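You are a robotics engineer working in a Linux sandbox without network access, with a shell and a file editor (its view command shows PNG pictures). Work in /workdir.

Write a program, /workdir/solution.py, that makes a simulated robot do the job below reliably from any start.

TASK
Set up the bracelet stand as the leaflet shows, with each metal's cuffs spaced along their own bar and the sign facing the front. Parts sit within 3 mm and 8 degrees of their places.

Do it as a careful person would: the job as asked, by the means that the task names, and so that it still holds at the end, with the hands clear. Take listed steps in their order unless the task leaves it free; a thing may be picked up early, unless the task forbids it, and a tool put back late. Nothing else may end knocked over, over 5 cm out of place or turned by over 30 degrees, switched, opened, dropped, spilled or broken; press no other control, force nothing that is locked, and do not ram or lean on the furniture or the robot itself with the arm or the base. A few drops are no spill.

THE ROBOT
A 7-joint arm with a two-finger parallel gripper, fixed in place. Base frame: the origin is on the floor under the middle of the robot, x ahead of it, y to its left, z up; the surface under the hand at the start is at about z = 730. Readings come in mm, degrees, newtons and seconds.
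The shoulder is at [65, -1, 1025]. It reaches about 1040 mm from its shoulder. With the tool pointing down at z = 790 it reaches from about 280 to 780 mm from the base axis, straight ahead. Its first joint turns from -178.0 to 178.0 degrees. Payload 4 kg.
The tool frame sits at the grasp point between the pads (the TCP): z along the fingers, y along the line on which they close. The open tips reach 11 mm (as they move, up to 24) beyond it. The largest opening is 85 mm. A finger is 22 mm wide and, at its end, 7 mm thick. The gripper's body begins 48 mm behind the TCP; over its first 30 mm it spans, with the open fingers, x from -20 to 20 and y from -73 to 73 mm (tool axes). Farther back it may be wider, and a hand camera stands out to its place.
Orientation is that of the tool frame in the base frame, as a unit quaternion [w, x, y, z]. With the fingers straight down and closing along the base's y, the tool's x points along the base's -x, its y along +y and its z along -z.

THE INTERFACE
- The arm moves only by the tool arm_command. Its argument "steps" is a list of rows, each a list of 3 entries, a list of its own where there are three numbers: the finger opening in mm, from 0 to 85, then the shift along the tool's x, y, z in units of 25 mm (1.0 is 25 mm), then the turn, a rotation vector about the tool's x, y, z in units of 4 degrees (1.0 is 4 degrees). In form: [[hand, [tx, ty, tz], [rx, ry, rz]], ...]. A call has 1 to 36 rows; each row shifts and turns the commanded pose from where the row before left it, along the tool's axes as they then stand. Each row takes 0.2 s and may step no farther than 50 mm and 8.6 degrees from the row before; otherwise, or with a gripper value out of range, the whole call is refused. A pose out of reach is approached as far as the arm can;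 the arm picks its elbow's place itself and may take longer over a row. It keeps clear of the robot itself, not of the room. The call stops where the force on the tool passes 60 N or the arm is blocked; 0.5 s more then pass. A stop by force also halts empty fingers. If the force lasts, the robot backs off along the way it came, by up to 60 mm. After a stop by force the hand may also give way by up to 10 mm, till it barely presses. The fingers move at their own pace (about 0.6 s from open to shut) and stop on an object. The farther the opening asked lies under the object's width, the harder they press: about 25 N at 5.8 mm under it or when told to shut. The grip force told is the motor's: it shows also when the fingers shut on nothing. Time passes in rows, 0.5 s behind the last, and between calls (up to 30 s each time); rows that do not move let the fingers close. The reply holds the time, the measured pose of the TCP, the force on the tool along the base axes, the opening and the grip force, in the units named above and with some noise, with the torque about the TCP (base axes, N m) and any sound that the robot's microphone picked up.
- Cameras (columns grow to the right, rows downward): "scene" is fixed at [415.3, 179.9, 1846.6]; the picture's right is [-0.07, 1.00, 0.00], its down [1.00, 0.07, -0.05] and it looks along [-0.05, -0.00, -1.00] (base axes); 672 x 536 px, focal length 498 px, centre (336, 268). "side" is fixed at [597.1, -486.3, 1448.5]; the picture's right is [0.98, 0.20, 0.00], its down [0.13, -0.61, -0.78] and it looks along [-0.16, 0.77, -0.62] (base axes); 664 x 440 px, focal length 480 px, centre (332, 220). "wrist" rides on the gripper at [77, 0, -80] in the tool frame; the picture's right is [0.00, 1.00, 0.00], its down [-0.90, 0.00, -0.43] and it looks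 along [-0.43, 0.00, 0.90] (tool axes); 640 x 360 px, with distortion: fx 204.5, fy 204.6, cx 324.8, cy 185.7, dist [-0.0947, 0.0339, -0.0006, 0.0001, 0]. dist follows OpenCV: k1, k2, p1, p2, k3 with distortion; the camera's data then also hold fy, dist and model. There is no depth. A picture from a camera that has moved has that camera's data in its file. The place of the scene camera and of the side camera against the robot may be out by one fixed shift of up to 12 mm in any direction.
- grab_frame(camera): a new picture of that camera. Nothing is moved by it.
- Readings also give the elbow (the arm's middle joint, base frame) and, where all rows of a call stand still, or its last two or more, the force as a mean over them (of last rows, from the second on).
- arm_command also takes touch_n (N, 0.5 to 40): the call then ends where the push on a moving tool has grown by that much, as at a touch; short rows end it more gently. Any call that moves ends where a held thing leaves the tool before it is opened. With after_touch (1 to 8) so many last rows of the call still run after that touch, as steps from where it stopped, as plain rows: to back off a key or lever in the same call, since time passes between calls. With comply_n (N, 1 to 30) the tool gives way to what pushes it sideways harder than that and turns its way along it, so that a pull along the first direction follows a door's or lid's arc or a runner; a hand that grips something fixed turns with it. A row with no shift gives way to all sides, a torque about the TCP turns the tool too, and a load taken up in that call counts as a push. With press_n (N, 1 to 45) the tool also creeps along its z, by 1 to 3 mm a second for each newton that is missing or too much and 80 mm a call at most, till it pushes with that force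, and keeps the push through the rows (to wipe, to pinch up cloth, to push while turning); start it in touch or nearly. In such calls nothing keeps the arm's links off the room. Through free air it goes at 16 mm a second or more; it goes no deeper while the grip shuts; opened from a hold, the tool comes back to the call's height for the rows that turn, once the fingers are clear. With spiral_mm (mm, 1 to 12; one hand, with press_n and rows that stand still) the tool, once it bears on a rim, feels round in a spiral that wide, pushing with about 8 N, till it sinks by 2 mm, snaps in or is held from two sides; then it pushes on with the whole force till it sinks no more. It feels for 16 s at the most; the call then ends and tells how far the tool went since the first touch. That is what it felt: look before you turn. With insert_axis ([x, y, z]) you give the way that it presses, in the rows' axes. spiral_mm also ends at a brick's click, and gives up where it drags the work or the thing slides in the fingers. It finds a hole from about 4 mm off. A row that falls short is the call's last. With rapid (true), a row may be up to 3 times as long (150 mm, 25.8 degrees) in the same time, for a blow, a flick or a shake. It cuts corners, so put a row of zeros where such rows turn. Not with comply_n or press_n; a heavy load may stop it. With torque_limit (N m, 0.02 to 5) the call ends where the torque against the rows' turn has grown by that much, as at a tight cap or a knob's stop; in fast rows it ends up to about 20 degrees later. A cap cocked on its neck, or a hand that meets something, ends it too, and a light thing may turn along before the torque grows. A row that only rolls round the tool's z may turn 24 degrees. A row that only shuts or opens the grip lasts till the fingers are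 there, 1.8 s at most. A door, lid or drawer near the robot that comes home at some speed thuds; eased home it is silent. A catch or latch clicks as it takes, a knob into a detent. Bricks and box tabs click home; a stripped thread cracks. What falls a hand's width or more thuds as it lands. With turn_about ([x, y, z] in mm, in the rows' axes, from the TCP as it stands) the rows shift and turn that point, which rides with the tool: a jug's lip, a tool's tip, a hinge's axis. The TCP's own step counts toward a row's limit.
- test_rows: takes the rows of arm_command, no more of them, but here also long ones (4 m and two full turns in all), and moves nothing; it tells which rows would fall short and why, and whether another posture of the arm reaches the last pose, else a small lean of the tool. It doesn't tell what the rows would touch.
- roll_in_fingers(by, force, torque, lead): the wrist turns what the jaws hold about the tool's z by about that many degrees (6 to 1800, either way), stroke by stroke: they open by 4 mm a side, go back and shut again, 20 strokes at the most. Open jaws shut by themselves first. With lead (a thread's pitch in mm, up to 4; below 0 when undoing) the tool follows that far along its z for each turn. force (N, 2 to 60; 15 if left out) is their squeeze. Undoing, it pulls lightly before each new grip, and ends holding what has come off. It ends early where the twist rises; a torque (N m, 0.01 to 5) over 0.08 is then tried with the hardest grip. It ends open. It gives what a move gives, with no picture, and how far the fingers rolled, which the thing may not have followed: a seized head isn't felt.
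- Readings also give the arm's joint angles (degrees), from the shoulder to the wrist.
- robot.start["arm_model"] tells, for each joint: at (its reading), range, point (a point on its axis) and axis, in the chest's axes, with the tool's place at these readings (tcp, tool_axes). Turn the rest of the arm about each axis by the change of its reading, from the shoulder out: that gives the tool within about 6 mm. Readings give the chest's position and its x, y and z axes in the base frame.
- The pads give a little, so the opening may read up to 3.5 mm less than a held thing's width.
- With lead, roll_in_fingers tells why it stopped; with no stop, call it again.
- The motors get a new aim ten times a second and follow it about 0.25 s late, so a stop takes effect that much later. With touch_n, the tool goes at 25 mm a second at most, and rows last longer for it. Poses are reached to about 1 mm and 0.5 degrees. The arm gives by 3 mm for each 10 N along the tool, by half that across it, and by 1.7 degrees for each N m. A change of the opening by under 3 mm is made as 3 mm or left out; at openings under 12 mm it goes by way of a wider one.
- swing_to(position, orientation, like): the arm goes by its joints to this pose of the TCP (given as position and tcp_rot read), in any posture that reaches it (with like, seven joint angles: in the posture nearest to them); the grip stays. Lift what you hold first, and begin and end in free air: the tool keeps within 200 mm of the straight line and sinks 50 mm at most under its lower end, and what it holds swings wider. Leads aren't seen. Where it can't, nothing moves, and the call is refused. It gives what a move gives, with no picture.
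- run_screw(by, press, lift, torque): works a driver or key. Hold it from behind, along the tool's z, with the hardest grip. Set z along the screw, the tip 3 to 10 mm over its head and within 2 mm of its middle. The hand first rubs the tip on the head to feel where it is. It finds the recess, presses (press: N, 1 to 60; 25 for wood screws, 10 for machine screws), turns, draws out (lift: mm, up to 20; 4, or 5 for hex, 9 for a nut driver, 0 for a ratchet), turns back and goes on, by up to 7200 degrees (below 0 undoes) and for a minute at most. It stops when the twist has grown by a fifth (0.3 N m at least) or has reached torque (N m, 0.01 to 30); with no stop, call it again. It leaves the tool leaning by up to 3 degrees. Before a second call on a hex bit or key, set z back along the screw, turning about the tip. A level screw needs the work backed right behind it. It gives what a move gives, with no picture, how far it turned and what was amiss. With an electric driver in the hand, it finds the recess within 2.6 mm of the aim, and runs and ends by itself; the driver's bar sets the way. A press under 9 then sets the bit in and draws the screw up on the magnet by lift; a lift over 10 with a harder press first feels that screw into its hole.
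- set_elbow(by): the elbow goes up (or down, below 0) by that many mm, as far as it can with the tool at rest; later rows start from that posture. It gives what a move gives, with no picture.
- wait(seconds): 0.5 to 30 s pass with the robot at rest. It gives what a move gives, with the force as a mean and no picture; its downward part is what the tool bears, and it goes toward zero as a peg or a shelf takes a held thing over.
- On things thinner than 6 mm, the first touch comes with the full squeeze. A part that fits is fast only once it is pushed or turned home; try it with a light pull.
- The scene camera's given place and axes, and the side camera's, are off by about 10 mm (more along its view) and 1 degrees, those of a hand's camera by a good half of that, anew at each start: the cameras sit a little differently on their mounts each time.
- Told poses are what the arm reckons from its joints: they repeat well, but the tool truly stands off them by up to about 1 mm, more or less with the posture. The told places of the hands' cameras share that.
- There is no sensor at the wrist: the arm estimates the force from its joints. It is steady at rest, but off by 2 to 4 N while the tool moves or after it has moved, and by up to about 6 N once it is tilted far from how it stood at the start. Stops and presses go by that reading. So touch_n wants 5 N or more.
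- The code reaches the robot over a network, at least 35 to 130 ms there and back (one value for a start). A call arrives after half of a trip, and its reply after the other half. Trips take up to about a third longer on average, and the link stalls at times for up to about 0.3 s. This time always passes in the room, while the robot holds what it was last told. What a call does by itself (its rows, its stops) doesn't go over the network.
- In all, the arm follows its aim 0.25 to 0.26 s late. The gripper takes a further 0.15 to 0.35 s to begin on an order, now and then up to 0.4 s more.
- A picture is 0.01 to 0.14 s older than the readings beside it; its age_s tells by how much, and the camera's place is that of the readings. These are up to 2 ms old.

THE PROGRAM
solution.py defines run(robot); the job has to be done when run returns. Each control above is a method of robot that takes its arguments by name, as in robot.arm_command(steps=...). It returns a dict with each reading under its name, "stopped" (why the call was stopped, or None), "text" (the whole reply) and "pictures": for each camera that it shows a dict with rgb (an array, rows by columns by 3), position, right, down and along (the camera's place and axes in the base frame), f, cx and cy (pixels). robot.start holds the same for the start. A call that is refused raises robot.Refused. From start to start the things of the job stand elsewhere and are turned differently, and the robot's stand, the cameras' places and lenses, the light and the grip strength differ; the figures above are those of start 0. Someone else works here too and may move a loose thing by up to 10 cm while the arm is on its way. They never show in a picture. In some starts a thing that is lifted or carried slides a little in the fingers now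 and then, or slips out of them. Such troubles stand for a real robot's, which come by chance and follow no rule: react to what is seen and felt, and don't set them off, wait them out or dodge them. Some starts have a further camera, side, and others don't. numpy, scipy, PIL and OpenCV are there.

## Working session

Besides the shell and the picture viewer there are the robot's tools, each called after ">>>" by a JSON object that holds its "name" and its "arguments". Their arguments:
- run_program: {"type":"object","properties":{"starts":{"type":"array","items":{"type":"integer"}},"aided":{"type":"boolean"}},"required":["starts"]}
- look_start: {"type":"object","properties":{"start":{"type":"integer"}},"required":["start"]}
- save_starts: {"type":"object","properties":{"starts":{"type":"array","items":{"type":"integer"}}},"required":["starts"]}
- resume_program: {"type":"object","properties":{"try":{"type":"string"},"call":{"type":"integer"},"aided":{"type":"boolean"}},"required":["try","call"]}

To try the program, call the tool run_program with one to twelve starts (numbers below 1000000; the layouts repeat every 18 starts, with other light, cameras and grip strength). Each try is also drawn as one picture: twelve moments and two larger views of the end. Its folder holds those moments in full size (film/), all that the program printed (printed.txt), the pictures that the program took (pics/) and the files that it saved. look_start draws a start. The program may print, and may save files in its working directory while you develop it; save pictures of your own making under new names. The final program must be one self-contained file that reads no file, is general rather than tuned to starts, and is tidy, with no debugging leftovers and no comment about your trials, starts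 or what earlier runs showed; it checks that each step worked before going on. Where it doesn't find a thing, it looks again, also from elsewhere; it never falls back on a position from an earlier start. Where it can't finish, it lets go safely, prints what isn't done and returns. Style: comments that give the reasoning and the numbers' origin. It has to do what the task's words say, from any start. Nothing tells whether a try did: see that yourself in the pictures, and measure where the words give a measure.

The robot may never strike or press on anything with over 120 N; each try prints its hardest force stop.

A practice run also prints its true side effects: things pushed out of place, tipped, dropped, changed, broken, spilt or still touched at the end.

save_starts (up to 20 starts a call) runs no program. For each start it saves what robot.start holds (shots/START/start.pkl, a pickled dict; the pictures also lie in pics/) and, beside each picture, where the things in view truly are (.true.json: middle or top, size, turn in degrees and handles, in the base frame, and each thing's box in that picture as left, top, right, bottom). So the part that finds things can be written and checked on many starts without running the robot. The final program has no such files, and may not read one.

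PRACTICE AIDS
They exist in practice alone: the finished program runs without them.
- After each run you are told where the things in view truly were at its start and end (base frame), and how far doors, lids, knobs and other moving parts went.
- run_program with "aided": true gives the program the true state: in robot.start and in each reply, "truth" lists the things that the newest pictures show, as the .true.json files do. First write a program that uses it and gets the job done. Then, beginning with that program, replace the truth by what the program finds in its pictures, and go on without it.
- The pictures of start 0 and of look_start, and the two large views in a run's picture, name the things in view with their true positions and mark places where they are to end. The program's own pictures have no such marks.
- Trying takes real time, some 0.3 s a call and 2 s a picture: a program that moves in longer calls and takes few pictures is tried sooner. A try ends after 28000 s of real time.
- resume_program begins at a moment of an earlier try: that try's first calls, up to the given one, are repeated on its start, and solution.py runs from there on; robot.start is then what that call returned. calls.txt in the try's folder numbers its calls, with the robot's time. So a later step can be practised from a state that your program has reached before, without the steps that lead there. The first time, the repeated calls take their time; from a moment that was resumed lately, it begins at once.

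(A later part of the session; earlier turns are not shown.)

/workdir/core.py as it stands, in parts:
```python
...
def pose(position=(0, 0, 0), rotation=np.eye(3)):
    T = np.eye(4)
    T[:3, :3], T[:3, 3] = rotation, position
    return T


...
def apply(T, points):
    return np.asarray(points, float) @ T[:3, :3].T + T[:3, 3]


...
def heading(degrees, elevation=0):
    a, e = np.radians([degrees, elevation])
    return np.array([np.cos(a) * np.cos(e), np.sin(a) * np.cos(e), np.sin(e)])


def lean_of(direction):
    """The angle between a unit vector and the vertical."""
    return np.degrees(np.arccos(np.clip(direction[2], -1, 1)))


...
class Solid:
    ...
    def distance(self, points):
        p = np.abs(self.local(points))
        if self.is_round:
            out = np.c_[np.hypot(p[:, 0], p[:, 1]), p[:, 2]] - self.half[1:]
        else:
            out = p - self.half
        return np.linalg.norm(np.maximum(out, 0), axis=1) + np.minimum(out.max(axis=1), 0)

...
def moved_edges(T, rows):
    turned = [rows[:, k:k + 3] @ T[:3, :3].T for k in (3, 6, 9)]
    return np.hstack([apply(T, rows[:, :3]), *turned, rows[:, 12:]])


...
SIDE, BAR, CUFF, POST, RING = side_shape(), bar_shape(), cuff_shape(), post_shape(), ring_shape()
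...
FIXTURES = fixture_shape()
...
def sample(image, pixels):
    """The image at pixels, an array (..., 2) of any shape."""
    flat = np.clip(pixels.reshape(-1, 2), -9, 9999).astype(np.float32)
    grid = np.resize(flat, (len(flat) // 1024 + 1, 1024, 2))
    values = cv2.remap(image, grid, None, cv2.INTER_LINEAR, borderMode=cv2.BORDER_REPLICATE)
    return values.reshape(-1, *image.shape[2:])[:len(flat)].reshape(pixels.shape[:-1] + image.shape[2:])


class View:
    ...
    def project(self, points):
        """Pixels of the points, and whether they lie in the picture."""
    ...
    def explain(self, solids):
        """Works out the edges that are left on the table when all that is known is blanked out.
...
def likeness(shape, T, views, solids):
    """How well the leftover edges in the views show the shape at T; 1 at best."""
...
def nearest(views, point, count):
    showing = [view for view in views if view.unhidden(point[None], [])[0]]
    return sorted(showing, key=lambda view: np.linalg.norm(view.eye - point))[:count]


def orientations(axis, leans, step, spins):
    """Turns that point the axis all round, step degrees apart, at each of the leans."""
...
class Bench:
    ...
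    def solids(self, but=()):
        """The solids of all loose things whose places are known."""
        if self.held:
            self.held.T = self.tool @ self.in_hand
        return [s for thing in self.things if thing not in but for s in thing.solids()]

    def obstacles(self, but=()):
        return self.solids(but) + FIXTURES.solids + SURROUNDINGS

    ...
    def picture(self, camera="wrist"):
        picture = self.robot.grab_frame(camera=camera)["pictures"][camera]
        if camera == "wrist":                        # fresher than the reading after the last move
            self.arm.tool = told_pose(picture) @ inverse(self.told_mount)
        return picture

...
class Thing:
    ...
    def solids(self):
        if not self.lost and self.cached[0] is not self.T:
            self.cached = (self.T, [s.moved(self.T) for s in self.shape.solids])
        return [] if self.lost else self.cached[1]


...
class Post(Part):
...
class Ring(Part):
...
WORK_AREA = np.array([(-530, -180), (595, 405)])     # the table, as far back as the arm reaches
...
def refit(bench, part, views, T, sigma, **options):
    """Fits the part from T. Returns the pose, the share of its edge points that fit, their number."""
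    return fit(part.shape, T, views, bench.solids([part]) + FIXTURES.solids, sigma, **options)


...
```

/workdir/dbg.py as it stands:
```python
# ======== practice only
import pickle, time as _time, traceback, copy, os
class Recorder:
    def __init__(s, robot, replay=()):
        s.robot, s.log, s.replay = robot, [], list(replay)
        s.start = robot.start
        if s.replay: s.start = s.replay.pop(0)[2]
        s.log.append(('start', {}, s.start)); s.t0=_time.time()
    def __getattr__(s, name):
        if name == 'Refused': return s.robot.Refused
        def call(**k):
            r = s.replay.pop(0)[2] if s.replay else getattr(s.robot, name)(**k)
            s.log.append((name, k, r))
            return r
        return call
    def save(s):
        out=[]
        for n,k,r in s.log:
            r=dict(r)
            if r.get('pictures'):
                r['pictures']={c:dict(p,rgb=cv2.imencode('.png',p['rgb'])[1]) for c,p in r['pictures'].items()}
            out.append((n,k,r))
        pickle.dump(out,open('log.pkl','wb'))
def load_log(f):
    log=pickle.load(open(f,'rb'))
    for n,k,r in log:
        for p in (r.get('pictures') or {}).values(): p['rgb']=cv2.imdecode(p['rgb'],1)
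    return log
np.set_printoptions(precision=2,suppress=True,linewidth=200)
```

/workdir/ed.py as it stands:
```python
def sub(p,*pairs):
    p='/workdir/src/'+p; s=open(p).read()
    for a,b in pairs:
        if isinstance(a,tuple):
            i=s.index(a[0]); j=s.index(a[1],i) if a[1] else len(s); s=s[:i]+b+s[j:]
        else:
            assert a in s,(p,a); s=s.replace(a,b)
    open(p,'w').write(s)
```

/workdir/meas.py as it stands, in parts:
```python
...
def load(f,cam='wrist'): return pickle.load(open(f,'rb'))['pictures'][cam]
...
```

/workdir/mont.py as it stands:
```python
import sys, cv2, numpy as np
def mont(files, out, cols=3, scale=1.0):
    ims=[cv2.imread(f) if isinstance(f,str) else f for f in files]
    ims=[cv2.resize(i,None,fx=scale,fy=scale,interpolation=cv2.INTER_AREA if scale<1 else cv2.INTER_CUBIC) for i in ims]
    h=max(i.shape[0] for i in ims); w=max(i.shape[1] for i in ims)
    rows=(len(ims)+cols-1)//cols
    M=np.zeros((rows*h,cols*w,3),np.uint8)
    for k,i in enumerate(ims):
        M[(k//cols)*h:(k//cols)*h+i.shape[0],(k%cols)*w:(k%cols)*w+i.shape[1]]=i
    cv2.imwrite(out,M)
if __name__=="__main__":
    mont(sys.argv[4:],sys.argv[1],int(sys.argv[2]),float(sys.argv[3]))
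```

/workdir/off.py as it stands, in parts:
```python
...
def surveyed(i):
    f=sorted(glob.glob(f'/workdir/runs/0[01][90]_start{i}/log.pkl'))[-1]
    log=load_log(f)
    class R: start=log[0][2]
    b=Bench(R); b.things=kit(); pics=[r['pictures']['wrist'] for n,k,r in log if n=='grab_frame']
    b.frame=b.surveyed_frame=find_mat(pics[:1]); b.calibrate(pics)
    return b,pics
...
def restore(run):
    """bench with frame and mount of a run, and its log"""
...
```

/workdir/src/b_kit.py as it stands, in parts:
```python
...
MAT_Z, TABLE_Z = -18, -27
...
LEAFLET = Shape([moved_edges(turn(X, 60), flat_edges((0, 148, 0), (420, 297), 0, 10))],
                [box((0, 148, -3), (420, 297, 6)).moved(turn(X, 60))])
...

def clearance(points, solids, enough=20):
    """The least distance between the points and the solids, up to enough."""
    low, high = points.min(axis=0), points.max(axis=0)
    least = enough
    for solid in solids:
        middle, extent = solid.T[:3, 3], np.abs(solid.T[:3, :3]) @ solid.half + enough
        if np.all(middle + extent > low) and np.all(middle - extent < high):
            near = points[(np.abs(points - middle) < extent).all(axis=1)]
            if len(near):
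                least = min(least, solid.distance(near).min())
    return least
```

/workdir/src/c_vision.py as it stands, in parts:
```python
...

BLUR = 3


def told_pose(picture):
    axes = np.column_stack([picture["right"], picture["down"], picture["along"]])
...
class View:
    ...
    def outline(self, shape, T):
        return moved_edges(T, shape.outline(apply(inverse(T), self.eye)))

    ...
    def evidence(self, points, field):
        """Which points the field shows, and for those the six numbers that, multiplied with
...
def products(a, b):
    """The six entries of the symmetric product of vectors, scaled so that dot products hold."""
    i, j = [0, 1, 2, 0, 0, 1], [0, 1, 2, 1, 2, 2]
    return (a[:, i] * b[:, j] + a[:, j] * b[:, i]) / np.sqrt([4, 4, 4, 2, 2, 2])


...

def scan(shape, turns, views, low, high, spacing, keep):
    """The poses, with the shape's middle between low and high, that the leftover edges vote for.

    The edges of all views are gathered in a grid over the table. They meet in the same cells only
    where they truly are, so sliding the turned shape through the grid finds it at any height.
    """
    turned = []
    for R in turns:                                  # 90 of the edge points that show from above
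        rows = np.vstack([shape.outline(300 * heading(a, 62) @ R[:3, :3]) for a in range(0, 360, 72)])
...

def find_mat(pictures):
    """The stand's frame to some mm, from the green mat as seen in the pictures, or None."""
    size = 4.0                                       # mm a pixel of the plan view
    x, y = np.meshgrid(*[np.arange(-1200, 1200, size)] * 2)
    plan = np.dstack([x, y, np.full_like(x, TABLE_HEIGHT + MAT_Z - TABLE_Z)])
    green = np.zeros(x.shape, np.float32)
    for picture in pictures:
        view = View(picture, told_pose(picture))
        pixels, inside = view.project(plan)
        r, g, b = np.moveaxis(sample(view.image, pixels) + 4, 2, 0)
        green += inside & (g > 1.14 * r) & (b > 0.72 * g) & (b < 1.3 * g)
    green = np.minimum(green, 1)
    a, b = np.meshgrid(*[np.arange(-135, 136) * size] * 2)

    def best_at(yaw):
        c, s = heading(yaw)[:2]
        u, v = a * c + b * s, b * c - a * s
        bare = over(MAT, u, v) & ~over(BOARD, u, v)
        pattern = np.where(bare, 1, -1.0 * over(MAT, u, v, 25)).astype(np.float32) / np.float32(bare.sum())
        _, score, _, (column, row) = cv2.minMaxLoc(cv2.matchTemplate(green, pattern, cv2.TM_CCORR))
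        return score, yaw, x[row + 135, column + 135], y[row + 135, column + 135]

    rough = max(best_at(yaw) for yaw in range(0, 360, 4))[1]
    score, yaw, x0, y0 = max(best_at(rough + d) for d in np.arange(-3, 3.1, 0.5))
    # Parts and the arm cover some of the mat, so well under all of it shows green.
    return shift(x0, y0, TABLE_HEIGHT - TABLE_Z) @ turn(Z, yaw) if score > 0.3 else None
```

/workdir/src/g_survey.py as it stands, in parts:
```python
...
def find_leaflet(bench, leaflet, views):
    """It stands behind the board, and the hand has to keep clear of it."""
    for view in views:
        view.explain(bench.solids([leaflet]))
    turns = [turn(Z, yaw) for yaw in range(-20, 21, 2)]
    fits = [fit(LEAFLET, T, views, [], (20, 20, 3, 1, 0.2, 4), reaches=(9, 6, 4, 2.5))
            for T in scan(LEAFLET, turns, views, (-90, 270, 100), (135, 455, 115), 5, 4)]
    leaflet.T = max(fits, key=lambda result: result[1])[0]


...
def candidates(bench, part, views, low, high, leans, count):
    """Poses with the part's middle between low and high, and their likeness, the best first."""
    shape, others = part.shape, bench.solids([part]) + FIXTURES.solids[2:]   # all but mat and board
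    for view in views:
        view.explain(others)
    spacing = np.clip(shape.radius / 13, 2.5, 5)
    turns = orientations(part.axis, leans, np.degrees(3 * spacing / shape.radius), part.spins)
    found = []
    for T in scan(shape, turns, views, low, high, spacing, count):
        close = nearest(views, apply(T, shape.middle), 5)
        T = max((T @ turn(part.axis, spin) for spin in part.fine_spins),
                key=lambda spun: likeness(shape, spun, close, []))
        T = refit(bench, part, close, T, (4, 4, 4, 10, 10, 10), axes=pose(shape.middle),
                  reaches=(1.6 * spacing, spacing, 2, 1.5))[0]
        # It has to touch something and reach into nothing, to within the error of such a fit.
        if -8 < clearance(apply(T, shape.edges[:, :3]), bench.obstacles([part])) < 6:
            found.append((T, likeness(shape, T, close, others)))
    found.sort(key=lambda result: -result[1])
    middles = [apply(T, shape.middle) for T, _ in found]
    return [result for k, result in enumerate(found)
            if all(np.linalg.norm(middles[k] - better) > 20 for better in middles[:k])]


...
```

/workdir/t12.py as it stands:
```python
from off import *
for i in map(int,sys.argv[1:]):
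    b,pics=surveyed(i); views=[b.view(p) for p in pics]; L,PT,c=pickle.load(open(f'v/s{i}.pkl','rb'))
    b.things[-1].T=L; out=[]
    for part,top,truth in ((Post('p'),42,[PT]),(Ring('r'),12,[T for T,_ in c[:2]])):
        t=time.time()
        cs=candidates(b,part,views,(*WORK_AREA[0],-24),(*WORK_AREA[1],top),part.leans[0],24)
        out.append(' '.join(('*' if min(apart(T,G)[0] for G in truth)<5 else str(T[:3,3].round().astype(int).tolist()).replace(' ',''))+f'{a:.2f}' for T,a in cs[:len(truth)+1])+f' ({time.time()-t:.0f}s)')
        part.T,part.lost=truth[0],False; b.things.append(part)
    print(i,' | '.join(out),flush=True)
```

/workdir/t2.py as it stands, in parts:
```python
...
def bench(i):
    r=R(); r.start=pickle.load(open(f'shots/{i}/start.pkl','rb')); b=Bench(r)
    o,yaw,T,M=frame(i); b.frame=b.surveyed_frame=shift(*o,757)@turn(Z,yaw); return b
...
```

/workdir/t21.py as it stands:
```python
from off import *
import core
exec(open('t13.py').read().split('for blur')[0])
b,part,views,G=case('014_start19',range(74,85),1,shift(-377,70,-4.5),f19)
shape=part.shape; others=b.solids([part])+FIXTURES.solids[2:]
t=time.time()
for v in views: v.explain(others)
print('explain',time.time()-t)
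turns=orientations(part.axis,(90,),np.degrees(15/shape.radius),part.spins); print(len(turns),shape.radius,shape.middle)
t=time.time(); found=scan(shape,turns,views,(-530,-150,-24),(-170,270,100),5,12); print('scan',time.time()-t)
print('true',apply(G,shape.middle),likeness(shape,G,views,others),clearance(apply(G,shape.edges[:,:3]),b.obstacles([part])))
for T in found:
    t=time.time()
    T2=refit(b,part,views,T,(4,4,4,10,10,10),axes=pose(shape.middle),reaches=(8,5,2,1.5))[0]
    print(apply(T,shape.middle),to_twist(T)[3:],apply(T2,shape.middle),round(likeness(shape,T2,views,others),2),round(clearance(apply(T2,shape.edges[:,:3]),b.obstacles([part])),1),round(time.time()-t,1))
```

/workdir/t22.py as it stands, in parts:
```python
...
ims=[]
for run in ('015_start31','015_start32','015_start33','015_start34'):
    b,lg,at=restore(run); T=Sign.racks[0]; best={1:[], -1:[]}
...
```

View /workdir/v/pic.png

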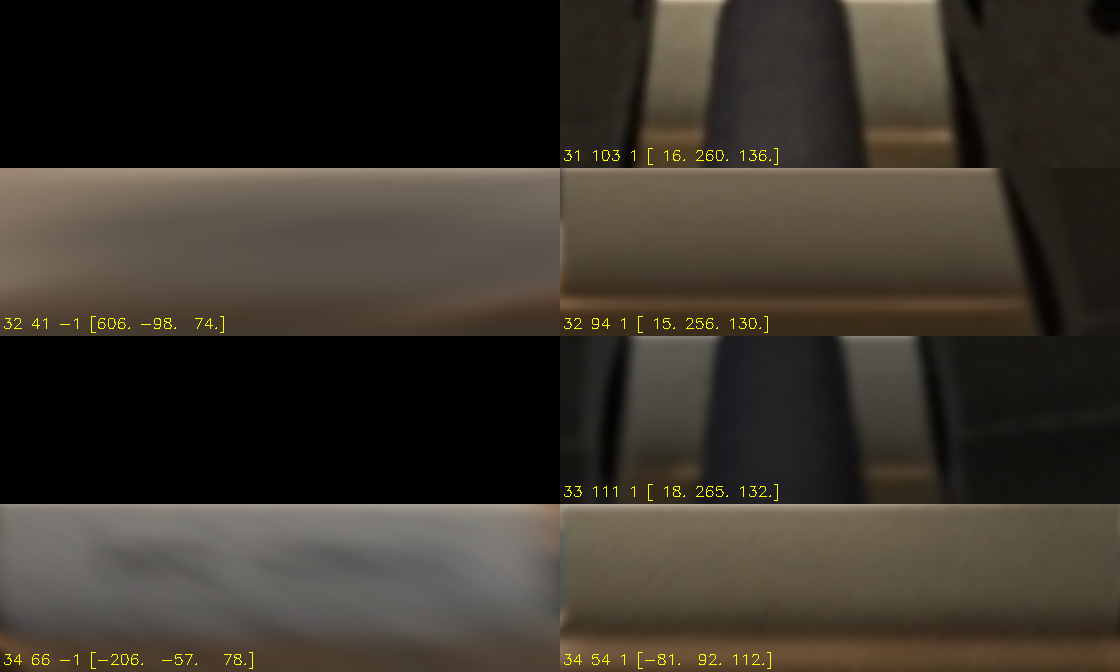

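```bash
cd /workdir && cp -r src src_v3 && cat > e1.py <<'E'
from ed import sub
sub('c_vision.py',
("BLUR = 3\n\n\n",""),
(("def scan(shape","def find_mat"),'''def scan(shape, turns, views, solids, low, high, spacing, keep):
    """The poses, with the shape's middle between low and high, that the leftover edges vote for.

    The edges of all views are gathered in a grid over the table, once for each of 32 directions.
    They meet in the same cells only where they truly are, so sliding the turned shape through the
    grid finds it at any height. Cells deep in the solids vote against it.
    """
    directions = np.array([heading(137.5 * k, np.degrees(np.arcsin((k + 0.5) / 32))) for k in range(32)])
    turned = []
    for R in turns:                                  # 120 of the edge points that show from above
        rows = np.vstack([shape.outline(300 * heading(a, 62) @ R[:3, :3]) for a in range(0, 360, 72)])
        rows = rows[np.linspace(0, len(rows) - 1, 120).astype(int)]
        turned.append(moved_edges(R @ pose(-shape.middle), rows))
    cells = np.round([edges[:, :3] / spacing for edges in turned]).astype(int)
    first = cells.min(axis=(0, 1))
    size = np.ceil(np.subtract(high, low) / spacing).astype(int) + 1
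    whole = size + cells.max(axis=(0, 1)) - first
    fields = [cv2.GaussianBlur(view.field, (0, 0), spacing / 3) for view in views]
    grid = np.full((len(directions), *whole[::-1]), -50, np.int16)
    for layer in range(whole[2]):
        points = low + spacing * (first + np.indices((1, *whole[1::-1])).reshape(3, -1).T[:, ::-1] + layer * Z)
        if points[0, 2] > TABLE_Z - spacing:
            forms, counts = np.zeros((len(points), 6)), np.ones((len(points), 1))
            for view, field in zip(views, fields):
                shown, form = view.evidence(points, field)
                forms[shown] += form
                counts[shown] += 1
            votes = 100 * products(directions, directions) @ (forms / counts).T
            votes[:, depth_in(points, solids) > 4.5] = -50
            grid[:, layer] = votes.reshape(-1, *whole[1::-1])
    size = size[::-1]
    best, which = np.full(size, -30000, np.int16), np.zeros(size, int)
    for k, (edges, corners) in enumerate(zip(turned, (cells - first)[..., ::-1])):
        votes = np.zeros(size, np.int16)
        for direction, corner in zip(np.abs(edges[:, 3:6] @ directions.T).argmax(axis=1), corners):
            votes += grid[(direction, *map(slice, corner, corner + size))]
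        which[votes > best] = k
        best = np.maximum(best, votes)
    chosen, around = [], int(max(10, shape.radius / 4) / spacing)
    for _ in range(keep):
        cell = np.unravel_index(best.argmax(), size)
        chosen.append(pose(low + spacing * np.array(cell[::-1])) @ turns[which[cell]] @ pose(-shape.middle))
        best[tuple(slice(max(c - around, 0), c + around + 1) for c in cell)] = -30000
    return chosen


'''))
sub('b_kit.py',(("def clearance(",None),'''def depth_in(points, solids):
    """How deep each point lies in any of the solids."""
    depths = np.zeros(len(points))
    for solid in solids:
        extent = np.abs(solid.T[:3, :3]) @ solid.half
        near = (np.abs(points - solid.T[:3, 3]) < extent).all(axis=1)
        if near.any():
            depths[near] = np.maximum(depths[near], -solid.distance(points[near]))
    return depths


def clearance(points, solids, enough=20):
    """The least distance between the points and the solids, up to enough."""
    low, high = points.min(axis=0), points.max(axis=0)
    least = enough
    for solid in solids:
        middle, extent = solid.T[:3, 3], np.abs(solid.T[:3, :3]) @ solid.half + enough
        if np.all(middle + extent > low) and np.all(middle - extent < high):
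            near = points[(np.abs(points - middle) < extent).all(axis=1)]
            if len(near):
                least = min(least, solid.distance(near).min())
    return least
'''))
sub('g_survey.py',("scan(LEAFLET, turns, views, (","scan(LEAFLET, turns, views, [], ("),
("scan(shape, turns, views, low, high, spacing, count)","scan(shape, turns, views, thick, low, high, spacing, count)"),
("    found = []\n    for T in scan","    found, thick = [], [solid for solid in bench.obstacles([part]) if solid.half.min() > 4.5]\n    for T in scan"))
E
python3 e1.py && python3 build.py && sed -i 's/scan(shape,turns,views,(/scan(shape,turns,views,[s for s in b.obstacles([part]) if s.half.min()>4.5],(/' t21.py && OMP_NUM_THREADS=1 python3 t21.py
```

```text
explain 0.283703088760376
2820 111.32525544547383 [ 0.    0.   58.25]
scan 11.182920455932617
true [-377.     70.     53.75] 0.5059217914196255 -4.050000000000001
[-295.   40.   56.] [ -12.2   121.23 -121.23] [-299.09   37.91   57.65] 0.03 -4.3 0.1
[-290.   70.   51.] [-17.93 178.26  -9.34] [-292.79   65.54   56.81] 0.03 -4.4 0.1
[-375.   70.   56.] [0. 0. 0.] [-377.15   70.47   53.97] 0.52 -4.3 0.1
[-185.   20.   66.] [-90.  -0.  -0.] [-188.39   21.16   65.33] 0.03 -2.4 0.1
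[-250.  100.   56.] [ -12.2   121.23 -121.23] [-252.44   97.5    59.78] 0.03 -3.5 0.1
[-180.  130.   66.] [ -11.52 -114.48  127.14] [-183.08  132.81   72.21] 0.06 -2.1 0.1
[-300.    5.   61.] [  12.85 -127.7  -114.98] [-298.82    7.56   60.83] 0.06 -4.5 0.1
[-325.   85.   71.] [-29.73 176.27  -9.24] [-324.57   83.91   70.19] 0.04 -1.9 0.1
[-235.   15.   41.] [  -0.     -0.   -176.17] [-233.92   12.66   45.29] 0.09 -4.5 0.1
[-320.    0.   91.] [ -5.92 177.1  -28.05] [-321.37    1.9    91.11] 0.03 6.8 0.1
[-235.   50.   41.] [  -0.     -0.   -176.17] [-236.13   51.54   45.35] 0.05 -6.2 0.1
[-295.   70.   81.] [  -3.72  111.38 -137.54] [-295.25   69.58   79.96] 0.1 -0.0 0.1
```

```bash
cd /workdir && (OMP_NUM_THREADS=1 python3 t12.py 0 1 2 3 4 5 6 7 8 > v/a.txt 2>&1 & OMP_NUM_THREADS=1 python3 t12.py 9 10 11 12 13 14 15 16 17 > v/b.txt 2>&1; wait); cat v/a.txt v/b.txt
```

```text
0 *0.43 [-133,281,-7]0.11 (6s) | *0.54 *0.26 [-348,-115,-13]0.23 (5s)
1 *0.39 [234,-86,-10]0.16 (6s) | *0.38 *0.34 [-315,-91,14]0.29 (5s)
2 *0.54 [316,94,-17]0.14 (6s) | *0.56 *0.56 [-315,-92,11]0.25 (5s)
3 *0.55 [-30,132,-17]0.17 (6s) | *0.63 *0.51 [-339,-101,-9]0.20 (5s)
4 *0.38 [-141,285,-4]0.13 (5s) | *0.51 *0.41 [233,342,-21]0.24 (5s)
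5 *0.52 [191,140,-14]0.16 (5s) | *0.61 *0.29 [-318,-91,12]0.27 (5s)
6 *0.58 [95,242,-12]0.13 (5s) | *0.58 [431,170,-19]0.34 [-318,-90,13]0.29 (5s)
7 *0.40 [434,63,-16]0.12 (5s) | *0.60 *0.47 [266,345,-18]0.26 (5s)
8 *0.51 [-27,127,-16]0.15 (5s) | *0.56 [214,393,-18]0.23 [214,369,-18]0.22 (5s)
9 *0.39 [-80,283,-11]0.16 (5s) | *0.41 *0.39 [204,401,-23]0.29 (5s)
10 *0.40 [319,104,-17]0.15 (6s) | *0.55 *0.47 [218,383,-18]0.32 (5s)
11 *0.27 [-57,169,-15]0.12 (5s) | *0.55 [-317,-89,14]0.31 *0.27 (5s)
12 *0.45 [566,231,-11]0.11 (5s) | *0.38 [227,316,-23]0.23 [362,195,-23]0.21 (5s)
13 *0.46 [30,292,-12]0.16 (5s) | *0.58 *0.37 [-317,-90,13]0.32 (5s)
14 *0.42 [147,294,-7]0.20 (5s) | *0.61 *0.34 [-339,-115,-13]0.24 (5s)
15 *0.43 [169,287,-8]0.13 (5s) | *0.58 *0.39 [-318,-91,13]0.26 (5s)
16 *0.37 [-59,271,-2]0.20 (5s) | *0.55 *0.53 [228,382,-21]0.22 (5s)
17 *0.49 [90,274,-9]0.16 (5s) | *0.54 *0.32 [243,341,-20]0.26 (5s)
```

```bash
cd /workdir && cat > t23.py <<'E'
from off import *
ims=[]
for i,pt in ((8,(261,332,-23)),(12,(300,197,-20)),(1,(-330,-100,-18))):
    b,pics=surveyed(i); views=[b.view(p) for p in pics]; L,PT,c=pickle.load(open(f'v/s{i}.pkl','rb'))
    b.things[-1].T=L; p=Post('p',PT); b.things.append(p); pt=np.array(pt,float)
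    vs=nearest(views,pt,3)
    for v in (vs+vs)[:3]:
        v.explain(b.solids()+FIXTURES.solids[2:]); c=tuple(map(float,v.project(pt[None])[0][0]))
        f=v.field; m=np.uint8(np.clip(np.hypot(f[...,0],f[...,1])*255,0,255)); m=np.dstack([m,m,np.where(f[...,2]>0.5,m,90).astype(np.uint8)])
        for im in (v.picture['rgb'][...,::-1].copy(),m): ims.append(cv2.resize(cv2.getRectSubPix(im,(150,150),c),None,fx=2,fy=2))
mont(ims,'v/pic.png',6)
E
OMP_NUM_THREADS=1 python3 t23.py
```

```text
(no output)
```

View /workdir/v/pic.png

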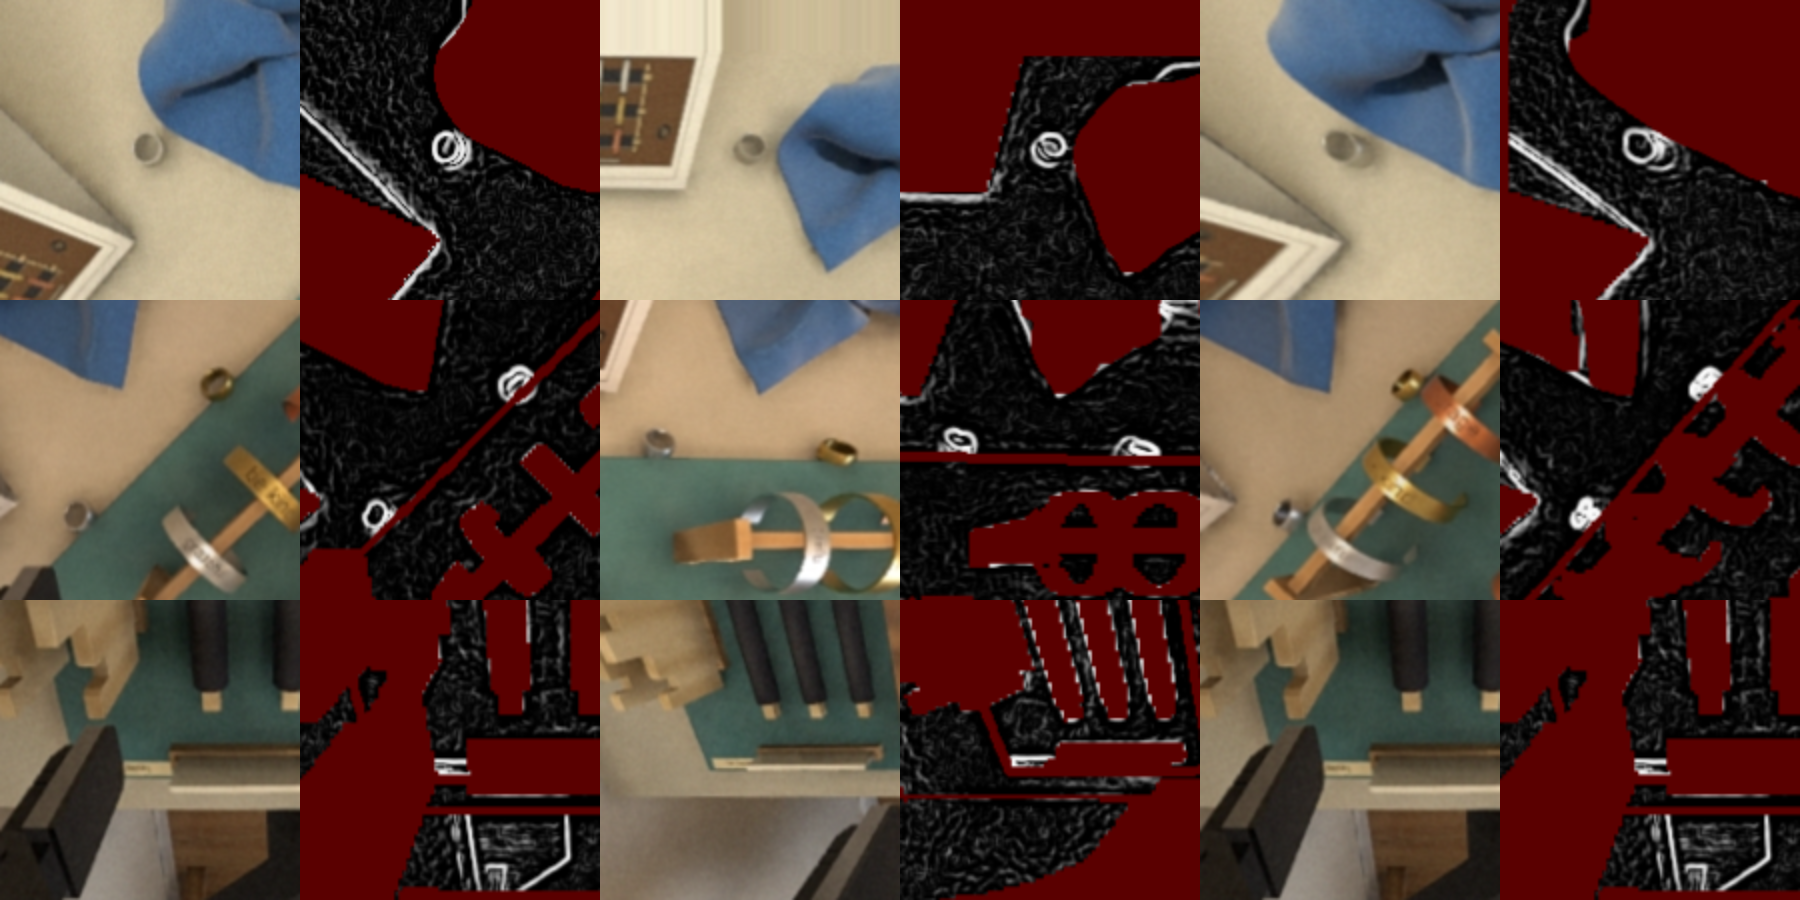

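```bash
cd /workdir && cat > t24.py <<'E'
from off import *
for i,pts in ((8,[(261,332,-23)]),(12,[(361,196,-20),(235,199,-20)]),(6,[(430,169,-14)])):
    b,pics=surveyed(i); views=[b.view(p) for p in pics]; L,PT,c=pickle.load(open(f'v/s{i}.pkl','rb'))
    b.things[-1].T=L; b.things.append(Post('p',PT)); part=Ring('r'); shape=RING
    others=b.solids()+FIXTURES.solids[2:]
    for v in views: v.explain(others)
    turns=orientations(part.axis,part.leans[0],np.degrees(7.5/shape.radius),(0,)); print(len(turns))
    found=scan(shape,turns,views,[s for s in b.obstacles() if s.half.min()>4.5],(*WORK_AREA[0],-24),(*WORK_AREA[1],12),2.5,60)
    for k,T in enumerate(found):
        if min(np.linalg.norm(T[:2,3]-p[:2]) for p in pts)<30:
            close=nearest(views,T[:3,3],5)
            T2=refit(b,part,close,T,(4,4,4,10,10,10),reaches=(4,2.5,2,1.5))[0]
            print(i,k,len(close),T[:3,3],round(lean_of(T[:3,2])),T2[:3,3],round(lean_of(T2[:3,2])),round(likeness(shape,T,close,others),2),round(likeness(shape,T2,close,others),2),round(clearance(apply(T2,shape.edges[:,:3]),b.obstacles()),1))
    print([T[:3,3].round().astype(int).tolist() for T in found[:24]])
E
OMP_NUM_THREADS=1 python3 t24.py
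```

```text
23
8 3 5 [262.5 330.  -21.5] 35 [260.84 333.43 -24.87] 50 0.18 0.23 -8.8
8 11 5 [265.  322.5  -9. ] 35 [264.78 323.2   -7.31] 44 0.17 0.18 9.2
8 26 4 [267.5 312.5  13.5] 35 [269.05 310.81  15.64] 40 0.08 0.1 20
8 54 5 [272.5 310.   -1.5] 90 [272.23 309.17   0.4 ] 91 0.15 0.18 16.2
[[-30, 128, -14], [-28, 128, -2], [-40, 130, 1], [262, 330, -22], [-18, 128, -19], [215, 368, -19], [-25, 128, 11], [-42, 128, -19], [215, 350, -19], [215, 335, -19], [-50, 130, 14], [265, 322, -9], [215, 380, -19], [-340, -102, -14], [-332, -90, 14], [218, 322, -19], [225, 332, -6], [215, 392, -19], [15, 282, -19], [62, 282, -19], [-328, -100, -12], [-352, -105, -19], [-378, -120, -22], [225, 348, -6]]
23
12 0 5 [235. 200. -19.] 35 [234.81 198.99 -19.28] 33 0.29 0.38 -1.6
12 2 5 [362.5 195.  -21.5] 35 [362.13 195.29 -23.41] 40 0.2 0.21 -6.5
12 13 5 [360. 195.  -9.] 60 [360.76 197.37 -13.22] 65 0.15 0.21 2.1
[[235, 200, -19], [230, 302, -19], [362, 195, -22], [230, 315, -19], [228, 290, -19], [-332, -102, -14], [232, 340, -19], [228, 278, -19], [235, 360, -19], [-345, -102, -14], [-322, -95, -2], [238, 385, -19], [-365, -105, -16], [360, 195, -9], [315, 258, -19], [-348, -95, 1], [-332, -90, 11], [242, 378, -4], [-335, -95, -2], [230, 328, -19], [245, 365, 4], [230, 285, -6], [302, 262, -16], [248, 255, 11]]
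23
6 1 5 [432.5 170.  -16.5] 35 [430.68 169.64 -18.91] 31 0.44 0.34 -4.3
6 3 5 [427.5 170.   -4. ] 35 [428.43 168.87  -5.67] 21 0.33 0.33 4.7
6 5 4 [422.5 167.5   8.5] 0 [424.48 168.41   5.5 ] 5 0.19 0.22 17.1
6 40 5 [445. 170. -19.] 90 [440.07 169.03 -21.65] 101 0.16 0.22 -6.2
6 52 5 [410.  167.5   6. ] 90 [409.93 165.34   7.07] 94 0.1 0.13 13.8
6 55 5 [417.5 170.  -16.5] 60 [418.08 169.5  -14.91] 65 0.07 0.12 -4.5
[[78, 128, -14], [432, 170, -16], [78, 128, -2], [428, 170, -4], [80, 128, 11], [422, 168, 8], [228, 305, -19], [225, 368, -19], [65, 130, -2], [225, 348, -19], [228, 322, -19], [228, 292, -19], [228, 262, -19], [228, 335, -16], [90, 132, -19], [-332, -90, 14], [228, 280, -19], [-335, -102, -14], [225, 382, -19], [235, 318, -6], [235, 305, -6], [65, 132, -16], [235, 292, -6], [-320, -90, 14]]
```

```bash
cd /workdir && cat > t25.py <<'E'
from off import *
ims=[]
for run,ks in (('015_start34',(54,57,60,66)),):
    b,lg,at=restore(run)
    for k in ks:
        while lg[k][0]!='grab_frame': k+=1
        v=at(k); x,y=np.meshgrid(np.arange(-410,-290,.25),np.arange(-70,-150,-.25))
        im=sample(v.image,v.project(np.dstack([x,y,np.full_like(x,-18)]))[0])[...,::-1].clip(0,255).astype(np.uint8).copy()
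        for u in range(-400,-290,20): cv2.putText(im,str(u),((u+410)*4-15,12),0,0.4,(0,255,255),1); im[14:24,(u+410)*4]=(0,255,255)
        for w in range(-80,-150,-10): cv2.putText(im,str(w),(0,(-70-w)*4),0,0.4,(0,255,255),1); im[(-70-w)*4,30:40]=(0,255,255)
        ims.append(im)
mont(ims,'v/pic.png',4)
E
OMP_NUM_THREADS=1 python3 t25.py
```

```text
(no output)
```

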